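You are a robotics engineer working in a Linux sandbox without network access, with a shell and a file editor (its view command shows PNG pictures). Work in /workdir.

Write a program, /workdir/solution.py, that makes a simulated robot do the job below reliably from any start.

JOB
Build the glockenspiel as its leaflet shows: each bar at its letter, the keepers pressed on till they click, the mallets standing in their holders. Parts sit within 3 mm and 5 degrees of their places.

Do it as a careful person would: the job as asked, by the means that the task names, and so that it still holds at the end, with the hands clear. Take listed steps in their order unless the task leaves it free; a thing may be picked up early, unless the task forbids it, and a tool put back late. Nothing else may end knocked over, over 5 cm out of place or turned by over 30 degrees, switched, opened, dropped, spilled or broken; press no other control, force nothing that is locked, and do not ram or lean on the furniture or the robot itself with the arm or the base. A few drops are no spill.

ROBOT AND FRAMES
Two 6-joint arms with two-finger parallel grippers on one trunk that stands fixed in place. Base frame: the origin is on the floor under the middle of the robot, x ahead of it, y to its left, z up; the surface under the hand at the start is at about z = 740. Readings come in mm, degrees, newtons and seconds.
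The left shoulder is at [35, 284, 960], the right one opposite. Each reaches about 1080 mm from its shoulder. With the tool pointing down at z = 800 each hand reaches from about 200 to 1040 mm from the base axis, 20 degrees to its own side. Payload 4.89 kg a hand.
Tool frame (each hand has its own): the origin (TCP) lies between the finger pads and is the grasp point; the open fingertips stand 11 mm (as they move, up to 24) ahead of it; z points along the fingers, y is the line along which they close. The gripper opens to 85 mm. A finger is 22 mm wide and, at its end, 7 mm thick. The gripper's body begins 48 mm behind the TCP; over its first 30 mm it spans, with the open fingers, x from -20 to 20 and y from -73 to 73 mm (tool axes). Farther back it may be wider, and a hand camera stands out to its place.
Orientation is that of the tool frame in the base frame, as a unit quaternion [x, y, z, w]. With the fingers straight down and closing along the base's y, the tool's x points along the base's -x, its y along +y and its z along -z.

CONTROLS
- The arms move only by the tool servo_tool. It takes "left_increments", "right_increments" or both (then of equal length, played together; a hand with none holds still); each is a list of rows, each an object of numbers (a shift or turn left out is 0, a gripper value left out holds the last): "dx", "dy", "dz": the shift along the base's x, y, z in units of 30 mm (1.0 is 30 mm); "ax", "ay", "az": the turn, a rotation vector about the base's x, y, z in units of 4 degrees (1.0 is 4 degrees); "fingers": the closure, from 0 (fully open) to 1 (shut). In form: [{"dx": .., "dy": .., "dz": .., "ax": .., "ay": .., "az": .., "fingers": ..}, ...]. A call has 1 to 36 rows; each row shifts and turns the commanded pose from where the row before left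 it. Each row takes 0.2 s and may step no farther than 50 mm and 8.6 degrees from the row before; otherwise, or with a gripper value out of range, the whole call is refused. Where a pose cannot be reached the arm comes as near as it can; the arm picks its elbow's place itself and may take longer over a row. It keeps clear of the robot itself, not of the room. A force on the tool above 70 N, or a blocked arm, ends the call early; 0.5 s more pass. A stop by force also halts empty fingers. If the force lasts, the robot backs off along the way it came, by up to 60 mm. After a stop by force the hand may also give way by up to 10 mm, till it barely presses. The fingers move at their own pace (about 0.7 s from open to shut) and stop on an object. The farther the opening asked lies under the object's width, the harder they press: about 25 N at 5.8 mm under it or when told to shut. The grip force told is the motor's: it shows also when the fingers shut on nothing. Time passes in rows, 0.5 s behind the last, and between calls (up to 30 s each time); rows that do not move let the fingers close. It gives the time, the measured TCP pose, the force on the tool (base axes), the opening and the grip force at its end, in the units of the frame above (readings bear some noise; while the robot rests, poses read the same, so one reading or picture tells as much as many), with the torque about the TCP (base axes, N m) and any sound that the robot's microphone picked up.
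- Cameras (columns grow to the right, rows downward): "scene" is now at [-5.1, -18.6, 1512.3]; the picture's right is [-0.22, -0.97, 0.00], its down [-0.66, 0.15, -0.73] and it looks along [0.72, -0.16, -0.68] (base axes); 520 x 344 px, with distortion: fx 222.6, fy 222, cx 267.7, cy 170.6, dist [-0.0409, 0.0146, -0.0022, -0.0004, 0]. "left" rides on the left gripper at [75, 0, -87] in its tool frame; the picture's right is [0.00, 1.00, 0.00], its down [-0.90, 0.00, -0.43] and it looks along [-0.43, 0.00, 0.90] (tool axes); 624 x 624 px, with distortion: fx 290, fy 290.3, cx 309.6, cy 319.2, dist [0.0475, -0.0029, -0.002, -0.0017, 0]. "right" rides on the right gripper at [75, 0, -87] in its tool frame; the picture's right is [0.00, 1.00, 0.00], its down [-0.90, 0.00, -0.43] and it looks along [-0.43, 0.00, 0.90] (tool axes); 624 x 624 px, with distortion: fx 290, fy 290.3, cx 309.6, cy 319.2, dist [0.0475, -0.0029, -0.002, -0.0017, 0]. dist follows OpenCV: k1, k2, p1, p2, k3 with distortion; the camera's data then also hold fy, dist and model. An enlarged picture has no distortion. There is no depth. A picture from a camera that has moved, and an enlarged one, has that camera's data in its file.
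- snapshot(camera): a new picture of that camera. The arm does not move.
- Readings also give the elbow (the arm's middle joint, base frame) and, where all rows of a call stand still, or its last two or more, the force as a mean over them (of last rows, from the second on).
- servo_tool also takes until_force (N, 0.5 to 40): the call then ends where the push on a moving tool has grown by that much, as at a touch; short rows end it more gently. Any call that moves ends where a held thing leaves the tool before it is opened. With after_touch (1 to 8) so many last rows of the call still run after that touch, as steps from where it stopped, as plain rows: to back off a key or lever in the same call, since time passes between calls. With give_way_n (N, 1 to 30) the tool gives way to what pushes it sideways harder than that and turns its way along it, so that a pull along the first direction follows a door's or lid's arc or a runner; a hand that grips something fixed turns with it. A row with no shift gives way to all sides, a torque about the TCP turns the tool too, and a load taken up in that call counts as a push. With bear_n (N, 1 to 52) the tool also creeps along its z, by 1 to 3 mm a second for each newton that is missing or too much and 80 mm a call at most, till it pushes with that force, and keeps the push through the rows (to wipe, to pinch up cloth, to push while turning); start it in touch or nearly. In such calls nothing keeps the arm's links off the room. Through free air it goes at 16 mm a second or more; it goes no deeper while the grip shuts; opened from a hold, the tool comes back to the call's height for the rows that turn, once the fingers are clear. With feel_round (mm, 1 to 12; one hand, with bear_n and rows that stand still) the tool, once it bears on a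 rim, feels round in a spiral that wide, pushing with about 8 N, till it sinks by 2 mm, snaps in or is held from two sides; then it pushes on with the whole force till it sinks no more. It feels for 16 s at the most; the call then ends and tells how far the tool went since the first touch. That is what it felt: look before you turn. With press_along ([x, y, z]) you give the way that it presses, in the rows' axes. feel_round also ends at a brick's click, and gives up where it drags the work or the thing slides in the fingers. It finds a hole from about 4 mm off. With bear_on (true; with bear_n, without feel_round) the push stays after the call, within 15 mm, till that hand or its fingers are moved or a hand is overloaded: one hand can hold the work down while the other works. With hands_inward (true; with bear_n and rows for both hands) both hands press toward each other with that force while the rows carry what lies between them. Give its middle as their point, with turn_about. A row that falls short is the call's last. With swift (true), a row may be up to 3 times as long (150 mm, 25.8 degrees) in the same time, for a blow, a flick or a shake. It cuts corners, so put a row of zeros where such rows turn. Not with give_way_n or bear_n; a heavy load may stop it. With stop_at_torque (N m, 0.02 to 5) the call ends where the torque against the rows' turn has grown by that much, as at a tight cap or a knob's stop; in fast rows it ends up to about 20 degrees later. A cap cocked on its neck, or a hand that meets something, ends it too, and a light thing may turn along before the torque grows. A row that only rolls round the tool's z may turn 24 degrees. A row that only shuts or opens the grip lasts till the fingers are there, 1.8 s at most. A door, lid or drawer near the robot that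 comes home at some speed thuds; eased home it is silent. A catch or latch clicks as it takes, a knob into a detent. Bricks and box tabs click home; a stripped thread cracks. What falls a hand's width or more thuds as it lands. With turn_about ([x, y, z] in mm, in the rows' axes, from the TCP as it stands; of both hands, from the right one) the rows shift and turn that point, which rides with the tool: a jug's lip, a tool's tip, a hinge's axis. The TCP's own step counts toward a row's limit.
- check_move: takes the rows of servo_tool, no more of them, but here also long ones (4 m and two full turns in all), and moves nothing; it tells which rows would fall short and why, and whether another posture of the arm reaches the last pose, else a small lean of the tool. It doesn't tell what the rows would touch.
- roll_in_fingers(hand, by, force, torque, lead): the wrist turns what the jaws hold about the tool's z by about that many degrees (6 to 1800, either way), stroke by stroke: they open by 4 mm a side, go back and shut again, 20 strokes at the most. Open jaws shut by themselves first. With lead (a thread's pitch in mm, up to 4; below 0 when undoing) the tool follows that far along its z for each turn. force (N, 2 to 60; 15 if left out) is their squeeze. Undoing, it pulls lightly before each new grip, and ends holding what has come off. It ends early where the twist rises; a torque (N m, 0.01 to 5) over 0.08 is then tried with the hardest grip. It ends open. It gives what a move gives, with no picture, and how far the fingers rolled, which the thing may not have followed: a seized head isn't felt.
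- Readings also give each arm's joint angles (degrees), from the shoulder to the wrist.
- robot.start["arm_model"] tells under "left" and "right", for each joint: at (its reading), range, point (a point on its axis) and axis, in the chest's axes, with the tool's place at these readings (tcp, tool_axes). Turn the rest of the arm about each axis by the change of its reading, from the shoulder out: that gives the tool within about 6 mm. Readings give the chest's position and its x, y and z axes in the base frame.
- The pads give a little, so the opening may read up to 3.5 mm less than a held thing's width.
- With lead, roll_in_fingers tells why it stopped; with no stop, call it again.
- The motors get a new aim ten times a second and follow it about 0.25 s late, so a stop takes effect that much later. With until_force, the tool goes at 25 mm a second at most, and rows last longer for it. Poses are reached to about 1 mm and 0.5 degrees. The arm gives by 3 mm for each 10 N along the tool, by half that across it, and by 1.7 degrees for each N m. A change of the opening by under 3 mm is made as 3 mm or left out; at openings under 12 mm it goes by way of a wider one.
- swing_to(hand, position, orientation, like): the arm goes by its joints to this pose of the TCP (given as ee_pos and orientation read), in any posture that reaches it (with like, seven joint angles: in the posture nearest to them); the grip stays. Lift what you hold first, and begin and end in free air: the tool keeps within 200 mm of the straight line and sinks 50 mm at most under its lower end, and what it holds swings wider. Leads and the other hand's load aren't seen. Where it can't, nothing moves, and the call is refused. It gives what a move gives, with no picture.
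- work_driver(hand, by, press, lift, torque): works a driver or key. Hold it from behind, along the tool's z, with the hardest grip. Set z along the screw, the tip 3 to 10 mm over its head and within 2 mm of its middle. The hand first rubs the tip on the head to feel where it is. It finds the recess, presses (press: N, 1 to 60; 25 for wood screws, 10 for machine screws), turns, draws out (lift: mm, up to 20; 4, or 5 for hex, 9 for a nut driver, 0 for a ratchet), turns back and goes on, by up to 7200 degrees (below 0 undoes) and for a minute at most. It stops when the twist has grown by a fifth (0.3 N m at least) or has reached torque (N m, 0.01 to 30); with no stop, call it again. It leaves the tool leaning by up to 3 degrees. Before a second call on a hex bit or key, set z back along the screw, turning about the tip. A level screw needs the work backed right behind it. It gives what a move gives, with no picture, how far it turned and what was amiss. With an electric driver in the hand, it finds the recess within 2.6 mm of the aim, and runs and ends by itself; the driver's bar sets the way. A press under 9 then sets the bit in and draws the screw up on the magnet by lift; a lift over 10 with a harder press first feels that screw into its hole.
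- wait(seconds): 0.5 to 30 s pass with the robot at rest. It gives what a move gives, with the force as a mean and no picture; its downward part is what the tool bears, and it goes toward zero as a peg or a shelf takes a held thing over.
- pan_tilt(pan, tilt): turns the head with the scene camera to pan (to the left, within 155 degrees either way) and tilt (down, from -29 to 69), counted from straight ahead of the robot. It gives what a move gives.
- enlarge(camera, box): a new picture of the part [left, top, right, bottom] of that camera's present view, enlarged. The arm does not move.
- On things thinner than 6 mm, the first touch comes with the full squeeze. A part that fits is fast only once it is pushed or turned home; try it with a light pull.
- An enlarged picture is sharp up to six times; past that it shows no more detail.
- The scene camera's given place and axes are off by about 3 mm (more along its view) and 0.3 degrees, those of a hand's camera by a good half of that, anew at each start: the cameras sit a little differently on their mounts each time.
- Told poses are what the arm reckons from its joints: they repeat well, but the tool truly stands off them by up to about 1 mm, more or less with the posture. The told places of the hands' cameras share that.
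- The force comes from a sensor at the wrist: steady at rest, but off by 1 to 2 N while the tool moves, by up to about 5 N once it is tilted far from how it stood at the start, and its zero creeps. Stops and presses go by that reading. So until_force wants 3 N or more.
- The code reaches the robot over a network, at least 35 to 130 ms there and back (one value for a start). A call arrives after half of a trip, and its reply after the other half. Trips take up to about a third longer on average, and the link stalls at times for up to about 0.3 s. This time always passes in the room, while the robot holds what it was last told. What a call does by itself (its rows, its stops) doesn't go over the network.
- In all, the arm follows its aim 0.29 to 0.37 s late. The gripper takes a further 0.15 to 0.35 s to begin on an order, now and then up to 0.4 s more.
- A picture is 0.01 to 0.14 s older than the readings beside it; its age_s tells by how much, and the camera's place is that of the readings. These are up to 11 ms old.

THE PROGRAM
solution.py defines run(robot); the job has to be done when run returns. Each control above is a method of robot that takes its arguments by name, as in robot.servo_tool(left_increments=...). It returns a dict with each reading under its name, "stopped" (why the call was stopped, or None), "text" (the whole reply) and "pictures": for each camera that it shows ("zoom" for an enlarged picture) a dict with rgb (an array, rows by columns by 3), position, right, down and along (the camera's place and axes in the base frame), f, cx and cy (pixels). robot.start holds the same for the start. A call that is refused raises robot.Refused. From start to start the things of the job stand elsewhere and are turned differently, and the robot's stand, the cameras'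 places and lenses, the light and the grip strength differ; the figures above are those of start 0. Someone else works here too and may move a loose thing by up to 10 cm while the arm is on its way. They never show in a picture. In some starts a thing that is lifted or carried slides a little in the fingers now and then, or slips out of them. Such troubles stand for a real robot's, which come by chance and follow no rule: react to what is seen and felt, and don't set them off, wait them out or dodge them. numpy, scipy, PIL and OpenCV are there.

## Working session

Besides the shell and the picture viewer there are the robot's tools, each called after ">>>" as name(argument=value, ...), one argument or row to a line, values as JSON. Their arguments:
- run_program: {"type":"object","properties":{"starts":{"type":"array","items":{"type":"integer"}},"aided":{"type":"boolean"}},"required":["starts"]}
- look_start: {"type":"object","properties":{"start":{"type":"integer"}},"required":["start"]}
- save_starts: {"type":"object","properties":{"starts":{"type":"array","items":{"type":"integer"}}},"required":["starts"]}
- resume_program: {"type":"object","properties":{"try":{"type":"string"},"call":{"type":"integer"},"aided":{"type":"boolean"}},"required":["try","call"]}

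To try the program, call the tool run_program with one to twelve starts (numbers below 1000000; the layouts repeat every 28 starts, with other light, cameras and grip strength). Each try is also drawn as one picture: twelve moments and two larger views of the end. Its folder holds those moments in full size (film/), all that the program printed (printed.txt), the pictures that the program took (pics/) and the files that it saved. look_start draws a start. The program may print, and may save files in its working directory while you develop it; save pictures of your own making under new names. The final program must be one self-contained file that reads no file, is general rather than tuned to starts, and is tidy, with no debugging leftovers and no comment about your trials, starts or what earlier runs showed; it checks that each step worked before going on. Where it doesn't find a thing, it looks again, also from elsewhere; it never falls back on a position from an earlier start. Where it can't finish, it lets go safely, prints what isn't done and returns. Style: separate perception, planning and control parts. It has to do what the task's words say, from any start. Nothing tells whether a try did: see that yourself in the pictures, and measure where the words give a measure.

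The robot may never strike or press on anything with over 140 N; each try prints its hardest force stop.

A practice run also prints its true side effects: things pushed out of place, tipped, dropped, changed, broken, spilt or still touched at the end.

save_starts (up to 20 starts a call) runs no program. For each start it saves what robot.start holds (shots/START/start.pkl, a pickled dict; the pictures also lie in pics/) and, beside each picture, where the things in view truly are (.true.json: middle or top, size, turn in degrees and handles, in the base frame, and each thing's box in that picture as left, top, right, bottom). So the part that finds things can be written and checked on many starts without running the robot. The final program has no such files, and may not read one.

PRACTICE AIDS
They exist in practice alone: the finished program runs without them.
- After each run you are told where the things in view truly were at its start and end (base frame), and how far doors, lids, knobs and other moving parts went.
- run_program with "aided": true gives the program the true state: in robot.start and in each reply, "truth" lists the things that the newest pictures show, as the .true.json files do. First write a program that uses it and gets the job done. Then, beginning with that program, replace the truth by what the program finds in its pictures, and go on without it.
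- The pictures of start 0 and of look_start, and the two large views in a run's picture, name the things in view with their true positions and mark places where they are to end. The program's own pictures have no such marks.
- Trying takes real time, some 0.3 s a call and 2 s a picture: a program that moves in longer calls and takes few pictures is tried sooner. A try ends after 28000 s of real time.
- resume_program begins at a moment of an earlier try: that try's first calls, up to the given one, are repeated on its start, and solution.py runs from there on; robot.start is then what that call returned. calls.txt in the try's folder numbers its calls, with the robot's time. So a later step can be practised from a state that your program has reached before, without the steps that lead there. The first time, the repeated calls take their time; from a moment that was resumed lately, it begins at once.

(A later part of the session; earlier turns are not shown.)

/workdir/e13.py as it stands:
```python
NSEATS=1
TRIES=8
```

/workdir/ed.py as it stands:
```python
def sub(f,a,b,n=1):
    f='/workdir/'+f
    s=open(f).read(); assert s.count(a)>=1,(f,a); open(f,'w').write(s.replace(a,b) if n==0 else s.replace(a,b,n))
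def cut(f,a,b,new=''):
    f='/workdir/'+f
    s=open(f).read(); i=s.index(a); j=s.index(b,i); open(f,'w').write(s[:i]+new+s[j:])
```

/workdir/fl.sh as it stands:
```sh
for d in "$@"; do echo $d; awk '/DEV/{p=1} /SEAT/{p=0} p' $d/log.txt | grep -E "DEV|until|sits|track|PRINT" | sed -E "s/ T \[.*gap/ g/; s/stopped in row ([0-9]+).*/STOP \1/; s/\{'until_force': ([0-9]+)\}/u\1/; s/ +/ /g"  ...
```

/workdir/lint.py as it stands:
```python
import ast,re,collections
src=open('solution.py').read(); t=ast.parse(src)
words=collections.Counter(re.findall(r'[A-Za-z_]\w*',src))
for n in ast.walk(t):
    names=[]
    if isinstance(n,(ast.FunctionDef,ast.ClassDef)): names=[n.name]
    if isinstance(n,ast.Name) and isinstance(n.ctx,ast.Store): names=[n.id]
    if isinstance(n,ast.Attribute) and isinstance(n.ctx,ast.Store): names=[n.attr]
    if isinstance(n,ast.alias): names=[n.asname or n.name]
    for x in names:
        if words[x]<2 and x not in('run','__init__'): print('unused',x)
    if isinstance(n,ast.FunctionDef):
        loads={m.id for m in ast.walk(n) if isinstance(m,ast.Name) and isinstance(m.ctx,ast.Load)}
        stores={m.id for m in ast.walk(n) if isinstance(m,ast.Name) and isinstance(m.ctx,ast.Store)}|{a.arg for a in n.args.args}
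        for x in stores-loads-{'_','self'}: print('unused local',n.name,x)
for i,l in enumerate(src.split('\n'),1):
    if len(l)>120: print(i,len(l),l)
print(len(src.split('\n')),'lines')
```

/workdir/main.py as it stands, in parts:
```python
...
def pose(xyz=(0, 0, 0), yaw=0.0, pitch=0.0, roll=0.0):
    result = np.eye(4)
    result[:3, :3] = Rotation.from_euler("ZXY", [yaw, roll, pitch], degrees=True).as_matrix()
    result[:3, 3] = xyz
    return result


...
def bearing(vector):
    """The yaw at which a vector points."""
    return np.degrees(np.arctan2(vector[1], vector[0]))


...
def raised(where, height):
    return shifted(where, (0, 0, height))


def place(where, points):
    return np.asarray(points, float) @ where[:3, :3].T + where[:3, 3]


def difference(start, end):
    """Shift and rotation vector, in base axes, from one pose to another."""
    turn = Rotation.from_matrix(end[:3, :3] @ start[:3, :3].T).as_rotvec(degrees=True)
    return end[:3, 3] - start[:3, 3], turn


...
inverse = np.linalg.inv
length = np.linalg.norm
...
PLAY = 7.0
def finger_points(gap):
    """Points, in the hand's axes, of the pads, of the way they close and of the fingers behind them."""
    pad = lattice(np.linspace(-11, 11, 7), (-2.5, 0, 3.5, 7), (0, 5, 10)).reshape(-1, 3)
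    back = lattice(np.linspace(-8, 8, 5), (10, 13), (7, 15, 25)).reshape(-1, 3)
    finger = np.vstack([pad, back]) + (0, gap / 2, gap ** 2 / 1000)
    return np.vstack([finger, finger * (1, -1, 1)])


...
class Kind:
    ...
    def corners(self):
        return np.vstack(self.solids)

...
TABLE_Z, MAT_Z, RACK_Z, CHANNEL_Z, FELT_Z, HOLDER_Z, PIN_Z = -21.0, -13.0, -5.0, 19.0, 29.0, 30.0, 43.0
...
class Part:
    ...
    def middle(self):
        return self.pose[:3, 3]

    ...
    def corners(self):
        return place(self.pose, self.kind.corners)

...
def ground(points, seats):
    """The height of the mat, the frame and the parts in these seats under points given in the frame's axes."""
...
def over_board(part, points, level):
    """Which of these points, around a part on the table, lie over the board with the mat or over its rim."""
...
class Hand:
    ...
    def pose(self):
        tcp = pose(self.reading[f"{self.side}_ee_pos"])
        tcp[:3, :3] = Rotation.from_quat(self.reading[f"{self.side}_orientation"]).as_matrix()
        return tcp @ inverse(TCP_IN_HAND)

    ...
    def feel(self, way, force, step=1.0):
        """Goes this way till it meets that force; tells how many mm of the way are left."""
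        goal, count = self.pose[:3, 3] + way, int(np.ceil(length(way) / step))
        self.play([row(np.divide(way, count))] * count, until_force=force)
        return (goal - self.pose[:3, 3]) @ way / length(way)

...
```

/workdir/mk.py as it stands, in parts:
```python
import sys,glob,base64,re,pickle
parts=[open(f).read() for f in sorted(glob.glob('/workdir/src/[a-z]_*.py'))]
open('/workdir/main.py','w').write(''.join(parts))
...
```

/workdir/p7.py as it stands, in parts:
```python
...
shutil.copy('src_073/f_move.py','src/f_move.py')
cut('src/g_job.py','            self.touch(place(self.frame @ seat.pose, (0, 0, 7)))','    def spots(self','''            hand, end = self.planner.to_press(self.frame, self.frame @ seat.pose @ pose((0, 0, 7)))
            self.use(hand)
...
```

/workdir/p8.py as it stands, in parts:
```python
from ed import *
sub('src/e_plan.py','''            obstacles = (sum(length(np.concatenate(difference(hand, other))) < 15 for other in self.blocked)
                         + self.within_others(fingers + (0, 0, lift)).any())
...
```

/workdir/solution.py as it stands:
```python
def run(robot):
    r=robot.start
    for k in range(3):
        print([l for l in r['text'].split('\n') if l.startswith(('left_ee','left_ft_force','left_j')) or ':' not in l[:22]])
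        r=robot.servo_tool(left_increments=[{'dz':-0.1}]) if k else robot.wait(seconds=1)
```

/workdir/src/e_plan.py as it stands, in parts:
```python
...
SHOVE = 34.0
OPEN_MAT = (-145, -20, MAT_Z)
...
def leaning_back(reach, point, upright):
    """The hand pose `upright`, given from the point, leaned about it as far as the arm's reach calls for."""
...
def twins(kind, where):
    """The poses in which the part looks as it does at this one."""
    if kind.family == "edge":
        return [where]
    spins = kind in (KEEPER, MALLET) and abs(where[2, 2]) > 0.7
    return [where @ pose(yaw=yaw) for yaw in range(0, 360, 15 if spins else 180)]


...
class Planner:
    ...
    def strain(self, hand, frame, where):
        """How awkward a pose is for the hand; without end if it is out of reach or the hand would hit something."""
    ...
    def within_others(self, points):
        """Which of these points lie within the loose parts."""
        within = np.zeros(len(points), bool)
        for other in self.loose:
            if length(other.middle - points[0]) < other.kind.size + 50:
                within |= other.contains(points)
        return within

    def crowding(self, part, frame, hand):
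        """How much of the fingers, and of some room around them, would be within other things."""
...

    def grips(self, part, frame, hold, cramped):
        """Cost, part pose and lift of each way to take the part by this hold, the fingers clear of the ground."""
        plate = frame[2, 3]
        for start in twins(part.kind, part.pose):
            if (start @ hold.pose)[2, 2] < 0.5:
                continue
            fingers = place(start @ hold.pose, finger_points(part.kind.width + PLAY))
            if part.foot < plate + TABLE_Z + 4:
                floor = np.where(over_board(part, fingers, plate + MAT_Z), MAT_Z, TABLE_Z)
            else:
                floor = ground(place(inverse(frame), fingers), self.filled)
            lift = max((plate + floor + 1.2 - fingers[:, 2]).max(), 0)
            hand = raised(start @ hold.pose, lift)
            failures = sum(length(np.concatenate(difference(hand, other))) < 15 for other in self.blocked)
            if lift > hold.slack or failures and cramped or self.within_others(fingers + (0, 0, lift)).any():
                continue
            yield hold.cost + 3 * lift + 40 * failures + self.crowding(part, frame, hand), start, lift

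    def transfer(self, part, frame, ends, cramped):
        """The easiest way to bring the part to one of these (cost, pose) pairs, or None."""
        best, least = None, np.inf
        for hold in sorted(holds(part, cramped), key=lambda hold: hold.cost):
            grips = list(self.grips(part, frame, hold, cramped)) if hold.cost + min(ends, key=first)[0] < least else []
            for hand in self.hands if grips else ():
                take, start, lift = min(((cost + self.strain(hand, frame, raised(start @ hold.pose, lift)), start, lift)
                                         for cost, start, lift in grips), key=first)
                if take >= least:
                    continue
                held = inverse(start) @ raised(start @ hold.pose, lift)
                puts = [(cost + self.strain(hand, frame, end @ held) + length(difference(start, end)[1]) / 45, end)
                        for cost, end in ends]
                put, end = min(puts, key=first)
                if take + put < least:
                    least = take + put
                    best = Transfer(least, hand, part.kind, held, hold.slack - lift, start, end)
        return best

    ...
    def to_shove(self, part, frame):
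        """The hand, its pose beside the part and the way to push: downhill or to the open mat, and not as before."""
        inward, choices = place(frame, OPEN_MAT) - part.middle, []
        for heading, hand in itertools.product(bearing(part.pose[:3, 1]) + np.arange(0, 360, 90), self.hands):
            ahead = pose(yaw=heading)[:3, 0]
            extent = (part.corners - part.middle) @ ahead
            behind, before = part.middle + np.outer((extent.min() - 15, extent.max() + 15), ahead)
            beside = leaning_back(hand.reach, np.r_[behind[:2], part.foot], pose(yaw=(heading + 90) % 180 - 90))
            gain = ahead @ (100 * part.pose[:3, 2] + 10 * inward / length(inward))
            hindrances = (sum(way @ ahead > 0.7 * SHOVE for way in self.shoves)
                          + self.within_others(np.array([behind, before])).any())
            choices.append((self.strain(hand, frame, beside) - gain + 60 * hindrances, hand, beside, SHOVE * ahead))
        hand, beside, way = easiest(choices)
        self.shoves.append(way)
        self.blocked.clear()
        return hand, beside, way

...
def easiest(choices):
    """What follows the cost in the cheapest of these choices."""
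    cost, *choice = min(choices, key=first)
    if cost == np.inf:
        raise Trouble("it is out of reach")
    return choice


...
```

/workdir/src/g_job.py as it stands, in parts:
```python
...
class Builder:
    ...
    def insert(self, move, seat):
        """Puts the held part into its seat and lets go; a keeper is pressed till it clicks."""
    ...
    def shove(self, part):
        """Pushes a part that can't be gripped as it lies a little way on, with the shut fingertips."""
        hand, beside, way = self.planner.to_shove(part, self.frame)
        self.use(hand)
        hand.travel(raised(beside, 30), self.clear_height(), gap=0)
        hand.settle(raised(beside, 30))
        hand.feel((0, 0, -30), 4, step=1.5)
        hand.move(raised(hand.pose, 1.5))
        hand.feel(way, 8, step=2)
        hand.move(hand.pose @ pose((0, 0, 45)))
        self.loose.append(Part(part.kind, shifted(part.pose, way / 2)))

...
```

```bash
cd /workdir && cat > /tmp/e.py <<'EOF'
import sys; sys.path.insert(0,'/workdir')
from ed import *
cut('src/e_plan.py','    def grips(self, part, frame, hold, cramped):','    def transfer(self','''    def lift(self, part, frame, fingers):
        """How far these points of the fingers have to be raised to clear the ground near the part."""
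        plate = frame[2, 3]
        if part.foot < plate + TABLE_Z + 4:
            floor = np.where(over_board(part, fingers, plate + MAT_Z), MAT_Z, TABLE_Z)
        else:
            floor = ground(place(inverse(frame), fingers), self.filled)
        return max((plate + floor + 1.2 - fingers[:, 2]).max(), 0)

    def grips(self, part, frame, hold, cramped):
        """Cost, part pose and lift of each way to take the part by this hold, the fingers clear of the ground."""
        for start in twins(part.kind, part.pose):
            if (start @ hold.pose)[2, 2] < 0.5:
                continue
            fingers = place(start @ hold.pose, finger_points(part.kind.width + PLAY))
            lift = self.lift(part, frame, fingers)
            hand = raised(start @ hold.pose, lift)
            failures = sum(length(np.concatenate(difference(hand, other))) < 15 for other in self.blocked)
            if lift > hold.slack or failures and cramped or self.within_others(fingers + (0, 0, lift)).any():
                continue
            yield hold.cost + 3 * lift + 40 * failures + self.crowding(part, frame, hand), start, lift

''')
cut('src/e_plan.py','        inward, choices = place(frame, OPEN_MAT)','        hand, beside, way = easiest(choices)','''        inward, choices = place(frame, OPEN_MAT) - part.middle, []
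        top = np.r_[part.middle[:2], part.corners[:, 2].max() - 2]
        for heading, hand in itertools.product(bearing(part.pose[:3, 1]) + np.arange(0, 360, 90), self.hands):
            ahead = pose(yaw=heading)[:3, 0]
            extent = (part.corners - part.middle) @ ahead
            behind, before = top + np.outer((extent.min() - 15, extent.max() + 15), ahead)
            beside = leaning_back(hand.reach, np.r_[behind[:2], part.foot], pose(yaw=(heading + 90) % 180 - 90))
            beside = raised(beside, self.lift(part, frame, place(beside, finger_points(0))))
            gain = ahead @ (100 * part.pose[:3, 2] + 10 * inward / length(inward))
            hindrances = (sum(way @ ahead > 0.7 * SHOVE for way in self.shoves)
                          + self.within_others(np.array([behind, before])).any() + 5 * (beside[2, 3] > top[2]))
            choices.append((self.strain(hand, frame, beside) - gain + 60 * hindrances, hand, beside, SHOVE * ahead))
''')
sub('src/g_job.py','hand.feel((0, 0, -30), 4, step=1.5)','hand.feel((0, 0, -33), 4, step=1.5)')
EOF
python3 /tmp/e.py && python3 mk.py e13.py 073_start127 161 && python3 lint.py
```

```text
[324.8]
unused local prep SEATS_LEFT
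unused os
unused traceback
unused NP
unused __getattr__
1719 126             if n!='servo_tool' and 'heard' in rep['text']: log('     ',n,[l for l in rep['text'].split('\n') if 'heard' in l])
1723 153                 extra=[l for l in rep['text'].split('\n') if l and not l.startswith(('t:','left_','right_','chest','head','right joints','left joints'))]
1726 181                     log('    ',side[0],len(rows),opts,loc(h.pose),'F',h.force,'T',np.array(rep[side+'_ft_torque'])*10,'gap',h.gap,rep[side+'_gripper_force'],' | '.join(extra)[:330])
1741 174         log('  fit',who,kind.name,'s%.2f'%part.support,loc(part.pose),'d',np.r_[d[:3,3],Rotation.from_matrix(d[:3,:3]).as_rotvec(degrees=True)],'off %.1f'%offset(part,guess))
1747 176     log('  fit end s%.2f'%part.support,loc(part.pose),'d',np.r_[d[:3,3],Rotation.from_matrix(d[:3,:3]).as_rotvec(degrees=True)],'tip',loc(part.pose@pose((0,0,MALLET_END)))[:3])
1752 212     log('  shaft',r,[float(np.median(picture.colours(place(holder, lattice((x,), (-1.5, 0, 1.5), heights)[0]))[..., 1])) for x, heights in ((-2, HOLDER_Z + np.arange(-1, 2)), (-11, np.arange(14, 25)))]); return r
1756 201     if kind is FELT: log('  sits',r,np.array([np.median(np.add(*tints(Plan(picture, where @ pose((a, 0, 5)), h, 2, 0.25).rgb))) for a,h in ((0,146),(-151.5,.25),(151.5,.25),(-150.5,.25),(150.5,.25))]))
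1760 139     part=_ffs(picture,kind,guess); log('  side s%.2f'%part.support,loc(guess),'->',loc(part.pose)); overlay(part,'side',guess); return part
1772 123     st['pictures']={k:{**v,'rgb':np.zeros((*np.shape(v['rgb'])[:2],1),np.uint8)[:,:,:0]} for k,v in st['pictures'].items()}
1777 156     pickle.dump(dict(frame=s.frame,loose=[(KINDS.index(p.kind),p.pose,p.support) for p in s.loose],slots=s.rack_slots,filled=len(s.filled),hand=s.hand.side,
1797 187     if length(lag)>2.5 and sys._getframe(1).f_code.co_name!='release': log('     lag',lag,'spare %.0f %.0f'%(s.reach.spare(a[-1]),s.reach.spare(s.pose)),s.reading[s.side+'_joint angles'])
1806 7609 TABLE=pickle.loads(base64.b64decode(b'gASVHxYAAAAAAAB9lEdAdEzMzMzMzUuhQnkCAACABJVuAgAAAAAAAH2UKIwFZnJhbWWUjBZudW1weS5fY29yZS5tdWx0aWFycmF5lIwMX3JlY29uc3RydWN0lJOUjAVudW1weZSMB25kYXJyYXmUk5RLAIWUQwFilIeUUpQoSwFLBEsEhpRoBYwFZHR5cGWUk5SMAmY4lImIh5RSlChLA4wBPJROTk5K/////0r/////SwB0lGKJQ4DX+7Fv/v/vP/TE8PbyAVS/AAAAAAAAAAAY8liF2mmNQPTE8PbyAVQ/1/uxb/7/7z8AAAAAAAAAAHOBxtrcgWjAAAAAAAAAAAAAAAAAAAAAAAAAAAAAAPA/FnRAA6nEh0AAAAAAAAAAAAAAAAAAAAAAAAAAAAAAAAAAAAAAAADwP5R0lGKMBWxvb3NllF2UjAVzbG90c5RdlIwGZmlsbGVklEsEjARoYW5klIwFcmlnaHSUjANjYWyUfZQojARsZWZ0lGgEaAdLAIWUaAmHlFKUKEsBSwaFlGgRiUMw7aFK1ROY8D/l2coW0Gjwv7OeZfpW7wLAf6vR9FxwnT+CMsVkMGJ0Pw3VAELsG4k/lHSUYmgEaAdLAIWUaAmHlFKUKEsBSwOFlGgOjAJmNJSJiIeUUpQoSwNoEk5OTkr/////Sv////9LAHSUYolDDIozkj+m848/Dp2sP5R0lGKGlGgcaARoB0sAhZRoCYeUUpQoSwFLBoWUaBGJQzDtozgUMqDav8eJ1ya9Psq/85G5xVc0+j9eVbP6t8CZP27RVAXapGA/UMYQIwjXer+UdJRiaARoB0sAhZRoCYeUUpQoSwFLA4WUaCyJQwz5QIk/08WBP7v6lj+UdJRihpR1dS6UQokTAACABJV+EwAAAAAAAH2UKIwHc3RvcHBlZJROjAR0ZXh0lFjEAgAAdDogMC4wCmxlZnRfZWVfcG9zOiBbNTQwLjYsIDE0OC41LCAxMDU2LjRdCmxlZnRfb3JpZW50YXRpb246IFswLjAsIDEuMCwgMC4wLCAwLjBdCmxlZnRfZnRfZm9yY2U6IFswLjAsIDAuMCwgMC4wXQpsZWZ0X2Z0X3RvcnF1ZTogWzAuMCwgMC4wLCAwLjBdCmxlZnRfZmluZ2VyX2dhcDogODUuMwpsZWZ0X2dyaXBwZXJfZm9yY2U6IDAuMQpsZWZ0X2pvaW50IGFuZ2xlczogWzE1LjQsIDcuMCwgMC4wLCA5NS4yLCAxMDIuMywgOTAuMCwgMTUuNF0KbGVmdF9lbGJvdzogWzEwOC44LCAzOTkuMCwgMTM4MS45XQpyaWdodF9lZV9wb3M6IFs1ODQuOSwgLTI3NC43LCAxMDg1LjBdCnJpZ2h0X29yaWVudGF0aW9uOiBbMC4wLCAxLjAsIDAuMCwgMC4wXQpyaWdodF9mdF9mb3JjZTogWzAuMCwgMC4wLCAwLjBdCnJpZ2h0X2Z0X3RvcnF1ZTogWzAuMCwgMC4wLCAwLjBdCnJpZ2h0X2Zpbmdlcl9nYXA6IDg1LjMKcmlnaHRfZ3JpcHBlcl9mb3JjZTogMC4wCnJpZ2h0X2pvaW50IGFuZ2xlczogWzEuMiwgNS40LCAwLjAsIDkyLjksIDk4LjIsIDkwLjAsIDEuMl0KcmlnaHRfZWxib3c6IFs5OS4xLCAtNDExLjksIDEzODIuOV0KY2h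lc3QgcG9zaXRpb246IFstMC4xLCAwLjAsIDk2MC4wXQpjaGVzdCBheGVzOiBbWzEuMCwgLTAuMDAwNCwgMC4wXSwgWzAuMDAwNCwgMS4wLCAwLjBdLCBbMC4wLCAwLjAsIDEuMF1dCmhlYWQgcGFuLCB0aWx0OiBbLTE1LjgsIDQzLjJdlIwBdJRHAAAAAAAAAACMC2xlZnRfZWVfcG9zlF2UKEdAgOTMzMzMzUdAYpAAAAAAAEdAkIGZmZmZmmWMEGxlZnRfb3JpZW50YXRpb26UXZQoRwAAAAAAAAAARz/wAAAAAAAARwAAAAAAAAAARwAAAAAAAAAAZYwNbGVmdF9mdF9mb3JjZZRdlChHAAAAAAAAAABHAAAAAAAAAABHAAAAAAAAAABljA5sZWZ0X2Z0X3RvcnF1ZZRdlChHAAAAAAAAAABHAAAAAAAAAABHAAAAAAAAAABljA9sZWZ0X2Zpbmdlcl9nYXCUR0BVUzMzMzMzjBJsZWZ0X2dyaXBwZXJfZm9yY2WURz+5mZmZmZmajBFsZWZ0X2pvaW50IGFuZ2xlc5RdlChHQC7MzMzMzM1HQBwAAAAAAABHAAAAAAAAAABHQFfMzMzMzM1HQFmTMzMzMzNHQFaAAAAAAABHQC7MzMzMzM1ljApsZWZ0X2VsYm93lF2UKEdAWzMzMzMzM0dAePAAAAAAAEdAlZeZmZmZmmWMDHJpZ2h0X2VlX3Bvc5RdlChHQIJHMzMzMzNHwHErMzMzMzNHQJD0AAAAAABljBFyaWdodF9vcmllbnRhdGlvbpRdlChHAAAAAAAAAABHP/AAAAAAAABHAAAAAAAAAABHAAAAAAAAAABljA5yaWdodF9mdF9mb3JjZZRdlChHAAAAAAAAAABHAAAAAAAAAABHAAAAAAAAAABljA9yaWdodF9mdF90b3JxdWWUXZQoRwAAAAAAAAAARwAAAAAAAAAARwAAAAAAAAAAZYwQcmlnaHRfZmluZ2VyX2dhcJRHQFVTMzMzMzOME3JpZ2h0X2dyaXBwZXJfZm9yY2WURwAAAAAAAAAAjBJyaWdodF9qb2ludCBhbmdsZXOUXZQoRz/zMzMzMzMzR0AVmZmZmZmaRwAAAAAAAAAAR0BXOZmZmZmaR0BYjMzMzMzNR0BWgAAAAAAARz/zMzMzMzMzZYwLcmlnaHRfZWxib3eUXZQoR0BYxmZmZmZmR8B5vmZmZmZmR0CVm5mZmZmaZYwOY2hlc3QgcG9zaXRpb26UXZQoR7+5mZmZmZmaRwAAAAAAAAAAR0COAAAAAAAAZYwKY2hlc3QgYXhlc5RdlChdlChHP/AAAAAAAABHvzo24uscQy1HAAAAAAAAAABlXZQoRz86NuLrHEMtRz/wAAAAAAAARwAAAAAAAAAAZV2UKEcAAAAAAAAAAEcAAAAAAAAAAEc/8AAAAAAAAGVljA5oZWFkIHBhbiwgdGlsdJRdlChHwC+ZmZmZmZpHQEWZmZmZmZpljAhwaWN0dXJlc5R9lCiMBXNjZW5llH2UKIwIcG9zaXRpb26UjBZudW1weS5fY29yZS5tdWx0aWFycmF5lIwMX3JlY29uc3RydWN0lJOUjAVudW1weZSMB25kYXJyYXmUk5RLAIWUQwFilIeUUpQoSwFLA4WUaDKMBWR0eXBllJOUjAJmOJSJiIeUUpQoSwOMATyUTk5OSv////9K/////0sAdJRiiUMYAAAAAAAAGsCamZmZmZk2wGZmZmZmnpdAlHSUYowFcmlnaHSUaDFoNEsAhZRoNoeUUpQoSwFLA4WUaD6JQxi9UpYhjnXRv0Rpb/CFye6/AAAAAAAAAACUdJRijARkb3dulGgxaDRLAIWUaDaHlFKUKEsBSwOFlGg+iUMY/fZ14JwR5b+94xQdyeXHP2lv8IXJVOe/lHSUYowFYWxvbmeUaDFoNEsAhZRoNoeUUpQoSwFLA4WUaD6JQximm8QgsHLmP71SliGOdcm/nzws1Jrm5b+UdJRijAFmlEdAa/MzMzMzM4wCY3iUR0BwuzMzMzMzjAJjeZRHQGVTMzMzMzOMAmZ5lEdAa+AAAAAAAIwEZGlzdJRoMWg0SwCFlGg2h5RSlChLAUsFhZRoPolDKKkT0ETY8KS/nzws1JrmjT8vbqMBvAVivy1DHOviNjq/AAAAAAAAAACUdJRijAVtb2RlbJSMBnJhZGlhbJSMBWFnZV9zlEc/mZmZmZmZmowDcmdilGgxaDRLAIWUaDaHlFKUKEsBTVgBTQgCSwCHlGg7jAJ1MZSJiIeUUpQoSwOMAXyUTk5OSv////9K/////0sAdJRiiUMAlHSUYnWMBXJpZ2h0lH2UKIwIcG9zaXRpb26UaDFoNEsAhZRoNoeUUpQoSwFLA4WUaD6JQxj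NzMzMzNx/QJqZmZmZOXHAZmZmZmZUkkCUdJRijAVyaWdodJRoMWg0SwCFlGg2h5RSlChLAUsDhZRoPolDGC1DHOviNjo/AAAAAAAA8D8tQxzr4jYav5R0lGKMBGRvd26UaDFoNEsAhZRoNoeUUpQoSwFLA4WUaD6JQxh3vp8aL93sPy1DHOviNjq/UWuad5yi2z+UdJRijAVhbG9uZ5RoMWg0SwCFlGg2h5RSlChLAUsDhZRoPolDGFFrmnecots/LUMc6+I2Kr93vp8aL93sv5R0lGJoWEdAciAAAAAAAIwCY3iUR0BzWZmZmZmajAJjeZRHQHPzMzMzMzOMAmZ5lEdAciTMzMzMzYwEZGlzdJRoMWg0SwCFlGg2h5RSlChLAUsFhZRoPolDKFK4HoXrUag/4JwRpb3BZ7/8qfHSTWJgv18HzhlR2lu/AAAAAAAAAACUdJRijAVtb2RlbJSMBnJhZGlhbJSMBWFnZV9zlEc/mJN0vGp++mhmaDFoNEsAhZRoNoeUUpQoSwFNcAJNcAJLAIeUaG2JaHB0lGJ1jARsZWZ0lH2UKIwIcG9zaXRpb26UaDFoNEsAhZRoNoeUUpQoSwFLA4WUaD6JQxgzMzMzMyN9QAAAAAAAoGJAzczMzMzekUCUdJRijAVyaWdodJRoMWg0SwCFlGg2h5RSlChLAUsDhZRoPolDGGEyVTAqqUM/AAAAAAAA8D/6fmq8dJNYv5R0lGKMBGRvd26UaDFoNEsAhZRoNoeUUpQoSwFLA4WUaD6JQxizDHGsi9vsPy1DHOviNho/nYAmwoan2z+UdJRijAVhbG9uZ5RoMWg0SwCFlGg2h5RSlChLAUsDhZRoPolDGJ2AJsKGp9s/LUMc6+I2Wr+zDHGsi9vsv5R0lGJoWEdAciAAAAAAAIwCY3iUR0BzWZmZmZmajAJjeZRHQHPzMzMzMzOMAmZ5lEdAciTMzMzMzYwEZGlzdJRoMWg0SwCFlGg2h5RSlChLAUsFhZRoPolDKFK4HoXrUag/4JwRpb3BZ7/8qfHSTWJgv18HzhlR2lu/AAAAAAAAAACUdJRijAVtb2RlbJSMBnJhZGlhbJSMBWFnZV9zlEc/mp++dsi0OWhmaDFoNEsAhZRoNoeUUpQoSwFNcAJNcAJLAIeUaG2JaHB0lGJ1dYwJYXJtX21vZGVslH2UKGiifZQojAJhdJRdlChHQC7HrhR64UhHQBwzMzMzMzNHAAAAAAAAAABHQFfPXCj1wo9HQFmVHrhR64VHQFZ+uFHrhR9HQC7Cj1wo9cNljAVyYW5nZZRdlChdlChHwGVAAAAAAABHQGVAAAAAAABlXZQoR8BXwAAAAAAAR0BcAAAAAAAAZV2UKEcAAAAAAAAAAEcAAAAAAAAAAGVdlChHQAAAAAAAAABHQGSAAAAAAABlXZQoR8BQgAAAAAAAR0BxEAAAAAAAZV2UKEfAZUAAAAAAAEdAZUAAAAAAAGVdlChHwGXgAAAAAABHQGXgAAAAAABlZYwFcG9pbnSUXZQoXZQoR0BOAAAAAAAAR0B6QAAAAAAARwAAAAAAAAAAZV2UKEdAN2ZmZmZmZkdAce5mZmZmZkcAAAAAAAAAAGVdlChHQDdmZmZmZmZHQHHuZmZmZmZHAAAAAAAAAABlXZQoR0BbGZmZmZmaR0B49mZmZmZmR0B6XMzMzMzNZV2UKEdAfdszMzMzM0dAcpzMzMzMzUdAdSTMzMzMzWVdlChHQHvAAAAAAABHQGXpmZmZmZpHQHUkzMzMzM1lXZQoR0CA5AAAAAAAR0BilmZmZmZmR0BtzMzMzMzNZWWMBGF4aXOUXZQoXZQoRwAAAAAAAAAARwAAAAAAAAAAR7/wAAAAAAAAZV2UKEc/0PxQSBbwB0c/7tnoPkJa7kcAAAAAAAAAAGVdlChHAAAAAAAAAABHAAAAAAAAAABHAAAAAAAAAABlXZQoRz/Q/FBIFvAHRz/u2eg+QlruRwAAAAAAAAAAZV2UKEe/0PxQSBbwB0e/7tnoPkJa7kcAAAAAAAAAAGVdlChHP+7Z6D5CWu5Hv9D8UEgW8AdHP0OpKjBVMmFlXZQoR79AYk3S8an8Rz9DqSowVTJhRz/wAAAAAAAAZWWMBnNsaWRlc5RdlCiJiYmJiYmJZYwDdGNwlF2UKEdAgOQAAAAAAEdAYpMzMzMzM0dAWBmZmZmZmmWMCXRvb2xfYXhlc5RdlChdlChHv/AAAAAAAABHPyo24uscQy1Hv0BiTdLxqfxlXZQoRz8qNuLrHEMtRz/wAAAAAAAAR79DqSowVTJhZV2UKEc/QGJN0vGp/Ee/Q6kqMFUyYUe/8AAAAAAAAGVldWhyfZQoaNVdlChHP/PXCj1wo9dHQBVwo9cKPXFHAAAAAAAAAABHQFc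3Cj1wo9dHQFiPXCj1wo9HQFZ+FHrhR65HP/PXCj1wo9dlaNddlChdlChHwGVAAAAAAABHQGVAAAAAAABlXZQoR8BXwAAAAAAAR0BcAAAAAAAAZV2UKEcAAAAAAAAAAEcAAAAAAAAAAGVdlChHQAAAAAAAAABHQGSAAAAAAABlXZQoR8BQgAAAAAAAR0BxEAAAAAAAZV2UKEfAZUAAAAAAAEdAZUAAAAAAAGVdlChHwGXgAAAAAABHQGXgAAAAAABlZWjgXZQoXZQoR0BOAAAAAAAAR8B6QAAAAAAARwAAAAAAAAAAZV2UKEdATIAAAAAAAEfAcaAAAAAAAEcAAAAAAAAAAGVdlChHQEyAAAAAAABHwHGgAAAAAABHAAAAAAAAAABlXZQoR0BY4AAAAAAAR8B5wZmZmZmaR0B6cZmZmZmaZV2UKEdAfnZmZmZmZkfAeTzMzMzMzUdAdvGZmZmZmmVdlChHQH5LMzMzMzNHwHFMzMzMzM1HQHbxmZmZmZplXZQoR0CCRZmZmZmaR8BxKZmZmZmaR0BwsZmZmZmaZWVo6V2UKF2UKEcAAAAAAAAAAEcAAAAAAAAAAEc/8AAAAAAAAGVdlChHv5YeT3Zf2K5HP+/+XJHRTjxHAAAAAAAAAABlXZQoRwAAAAAAAAAARwAAAAAAAAAARwAAAAAAAAAAZV2UKEe/lh5Pdl/Yrkc/7/5ckdFOPEcAAAAAAAAAAGVdlChHP5YeT3Zf2K5Hv+/+XJHRTjxHAAAAAAAAAABlXZQoR7/v/lyR0U48R7+WHk92X9iuR78zqSowVTJhZV2UKEc/M6kqMFUyYUc/QGJN0vGp/Ee/8AAAAAAAAGVlaPJdlCiJiYmJiYmJZWj0XZQoR0CCRZmZmZmaR8BxKAAAAAAAR0BfRmZmZmZmZWj2XZQoXZQoR7/wAAAAAAAARz8aNuLrHEMtR78zqSowVTJhZV2UKEc/Gjbi6xxDLUc/8AAAAAAAAEc/QGJN0vGp/GVdlChHPzOpKjBVMmFHP0BiTdLxqfxHv/AAAAAAAABlZXV1dS6Uh5RzLg=='))
1810 133     CALLS[0],STATE,START=TABLE[min(TABLE,key=lambda t:abs(t-robot.start['t']))]; STATE=pickle.loads(STATE); START=pickle.loads(START)
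1819 239     s.frame=STATE['frame']; s.loose[:]=[Part(KINDS[k],p,q) for k,p,q in STATE['loose']]; s.rack_slots=STATE['slots']; s.filled[:]=list(SEATS[:STATE['filled']]); s.planner.balls=[place(q.pose,(0,0,75)) for q in s.filled if q.kind is MALLET]
1834 lines
```

>>> resume_program(
  try="073_start127",
  call=161,
  aided=true,
)

```text
start 127: the program ran to its end; ended at 490 s after 62 calls; force stops 0; side effects: none; picture: runs/081_start127/film.png
truly, at the start (base frame, mm): felt strip middle [813.0, -214.0, 753.0], turned -90.0 degrees; mallet middle [702.0, -193.0, 761.0], turned 0.0 degrees; felt strip middle [776.0, -214.0, 753.0], turned -90.0 degrees; mallet middle [737.0, -225.0, 761.0], turned 180.0 degrees; low c note bar middle [879.0, 73.0, 758.0], turned 0.0 degrees; d note bar middle [936.0, -501.0, 758.0], turned 0.0 degrees; e note bar middle [993.0, 73.0, 758.0], turned 0.0 degrees; f note bar middle [822.0, -501.0, 758.0], turned 0.0 degrees; g note bar middle [822.0, 73.0, 758.0], turned 0.0 degrees; a note bar middle [993.0, -501.0, 758.0], turned 0.0 degrees; b note bar middle [936.0, 73.0, 758.0], turned 0.0 degrees; high c note bar middle [879.0, -501.0, 758.0], turned 0.0 degrees; rubber keeper middle [776.0, 19.0, 755.0], turned -76.0 degrees; rubber keeper middle [735.0, -411.0, 755.0], turned 87.0 degrees; rubber keeper middle [718.0, 44.0, 755.0], turned -90.0 degrees; rubber keeper middle [718.0, -472.0, 755.0], turned -90.0 degrees
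truly, at the end (base frame, mm): felt strip middle [991.0, -196.0, 785.0], turned -93.0 degrees; mallet middle [702.0, -193.0, 761.0], turned 0.0 degrees; felt strip middle [892.0, -196.0, 785.0], turned -87.0 degrees; mallet middle [737.0, -225.0, 761.0], turned 180.0 degrees; low c note bar middle [941.0, -62.0, 792.0], turned -90.0 degrees; d note bar middle [942.0, -101.0, 792.0], turned 90.0 degrees; e note bar middle [942.0, -138.0, 792.0], turned 90.0 degrees; f note bar middle [822.0, -501.0, 758.0], turned 0.0 degrees; g note bar middle [822.0, 73.0, 758.0], turned 0.0 degrees; a note bar middle [993.0, -501.0, 758.0], turned 0.0 degrees; b note bar middle [936.0, 73.0, 758.0], turned 0.0 degrees; high c note bar middle [879.0, -501.0, 758.0], turned 0.0 degrees; rubber keeper middle [776.0, 19.0, 755.0], turned -76.0 degrees; rubber keeper middle [735.0, -411.0, 755.0], turned 87.0 degrees; rubber keeper middle [718.0, 44.0, 755.0], turned -90.0 degrees; rubber keeper middle [758.0, 87.0, 755.0], turned -90.0 degrees
The glockenspiel is built.
```

```bash
cd /workdir && sed -E "s/ T \[.*gap/ g/; s/stopped in row ([0-9]+).*/STOP \1/; s/\{'until_force': ([0-9]+)\}/u\1/; s/ +/ /g" runs/081_start127/log.txt | grep -v track | cut -c1-140 | head -50; python3 mk.py && python3 lint.py
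```

```text
[163] SEAT E bar t 327.1
[164] l 1 {} [-460.75 676.92 259.22 0.27 0.11 0.23] F [ 0.4 -0.2 -0.4] g 0.0 30.5 
[174] examine E bar [ 9.39 266.94 1.35] s0.58 -> [ 10.9 267.06 1.66 89.89 -0.06 20.82]
[177] l 22 u4 [-16.45 266.7 0.95 -0.5 -7.47 -3.07] F [ 0. -0.1 1.1] g 0.0 30.6 STOP 20
[179] l 17 u8 [ 16.35 267.01 2.47 -0.51 -7.7 -3.19] F [ 0.1 -0.5 -0.3] g 0.0 30.2 
[182] fit grounded E bar s0.77 [ 22.12 267.02 -2.3 89.49 0. 0. ] d [ 0.08 0.09 0.2 0. 0. -0.07] off 0.1
[182] examine E bar [ 27.9 267.03 1.66] s1.00 -> [ 22.12 267.02 -2.3 89.49 0. 0. ]
[185] l 22 u4 [ 22.63 353.49 -7.86 89.84 2.27 -7.62] F [-0.4 -0.5 -0.1] g 0.0 30.6 
[187] l 17 u8 [ 22.29 323.63 -7.26 89.98 1.95 -7.62] F [0.4 1.8 0.7] g 0.0 27.4 STOP 17
[190] fit grounded E bar s0.78 [ 21.96 241.4 -2.23 89.54 0. 0. ] d [ 0.11 0.13 0.27 0. 0. -0.11] off 0.2
[190] examine E bar [ 21.97 250.02 -2.3 ] s1.00 -> [ 21.96 241.4 -2.23 89.54 0. 0. ]
[190] take left cost 75 [ 21.56 192.38 -3.26 89.54 30. -10. ] -> [-160. -69.02 -11.54 90. 30. -10. ]
[192] fit take E bar s0.61 [ 22.01 241.81 -2.41 89.53 0.03 -0. ] d [ 0.41 -0.05 -0.19 -0. 0.03 -0. ] off 0.4
[194] l 15 u5 [ 21.69 192.48 -3.61 89.31 30.05 -9.91] F [ 0. -0.4 0.2] g 32.0 0.1 
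[195] l 1 {} [ 21.79 192.58 -3.61 89.31 30.05 -9.91] F [-0.1 -0.3 0.4] g 25.5 37.4 
[196] l 4 u12 [ 21.79 192.38 12.19 89.31 30.05 -9.91] F [-0.7 -0.6 -0.3] g 25.5 38.6 
[198] fit fit_held E bar s0.44 [-159.25 -20.28 64.63 90.83 -0.81 -0.36] d [-0.03 -0.51 0.07 -0.32 -0.89 0.78] off 1.4
[200] l 13 u3 [-161.64 -69.41 -3.9 89.3 30.64 -9.68] F [-0.4 -0.8 1.5] g 25.5 38.0 STOP 9
[201] l 1 {} [-161.24 -69.31 -3.5 89.3 30.64 -9.68] F [ 1.1 -0.4 1.3] g 30.9 0.0 
[205] fit grounded E bar s0.81 [-160.67 -21.76 -10.54 90.18 -0. -0. ] d [ 0. 0.03 -0.04 -0. -0. -0. ] off 0.0
[205] examine E bar [-160. -20. -10.5] s1.00 -> [-160.67 -21.76 -10.54 90.18 -0. -0. ]
[205] take right cost 19 [-160.67 -21.76 -10.9 -89.82 -10. 0. ] -> [ -0. 57. 31.14 -0. -10. 0. ]
[207] fit take E bar s0.86 [-160.91 -21.5 -10.16 -89.85 -0.02 0.01] d [-0.26 -0.24 0.38 0.01 -0.02 -0.03] off 0.3
[208] r 15 u5 [-161.02 -20.9 -9.51 -89.98 -10.14 0.07] F [ 0.2 -1.2 0.3] g 32.0 0.1 
[210] r 1 {} [-160.32 -22. -10.41 -89.98 -10.14 0.07] F [ 0.4 -1.2 -0.2] g 24.8 37.6 
[211] r 4 u12 [-161.02 -21.8 5.49 -89.98 -10.14 0.07] F [-0.5 -1.2 -0.9] g 24.8 37.5 
[215] fit fit_held E bar s0.67 [-20.09 55.42 64.75 -0.26 -0.17 -1.15] d [-0.52 -1.41 0.26 -0.87 -0.07 -0.12] off 1.7
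[217] r 20 u7 [ 1.99 58.61 31.53 0.17 -10.1 0.78] F [-0.7 -1.2 4.9] g 24.8 37.7 
[218] r 1 {} [ 1.99 58.56 31.73 0.18 -10.1 0.89] F [-0.1 -0.8 0.5] g 29.9 0.0 
[222] fit sits E bar s0.79 [ 1. 57.15 31.35 0.25 0.01 -0.39] d [ 1. 0.15 -0.15 -0.39 0.01 0.25] off 1.1
[222] PRINT The glockenspiel is built.
1701 lines
```

```bash
cd /workdir && rm -rf src_082 && cp -r src src_082 && cmp main.py solution.py
```

```text
(no output)
```

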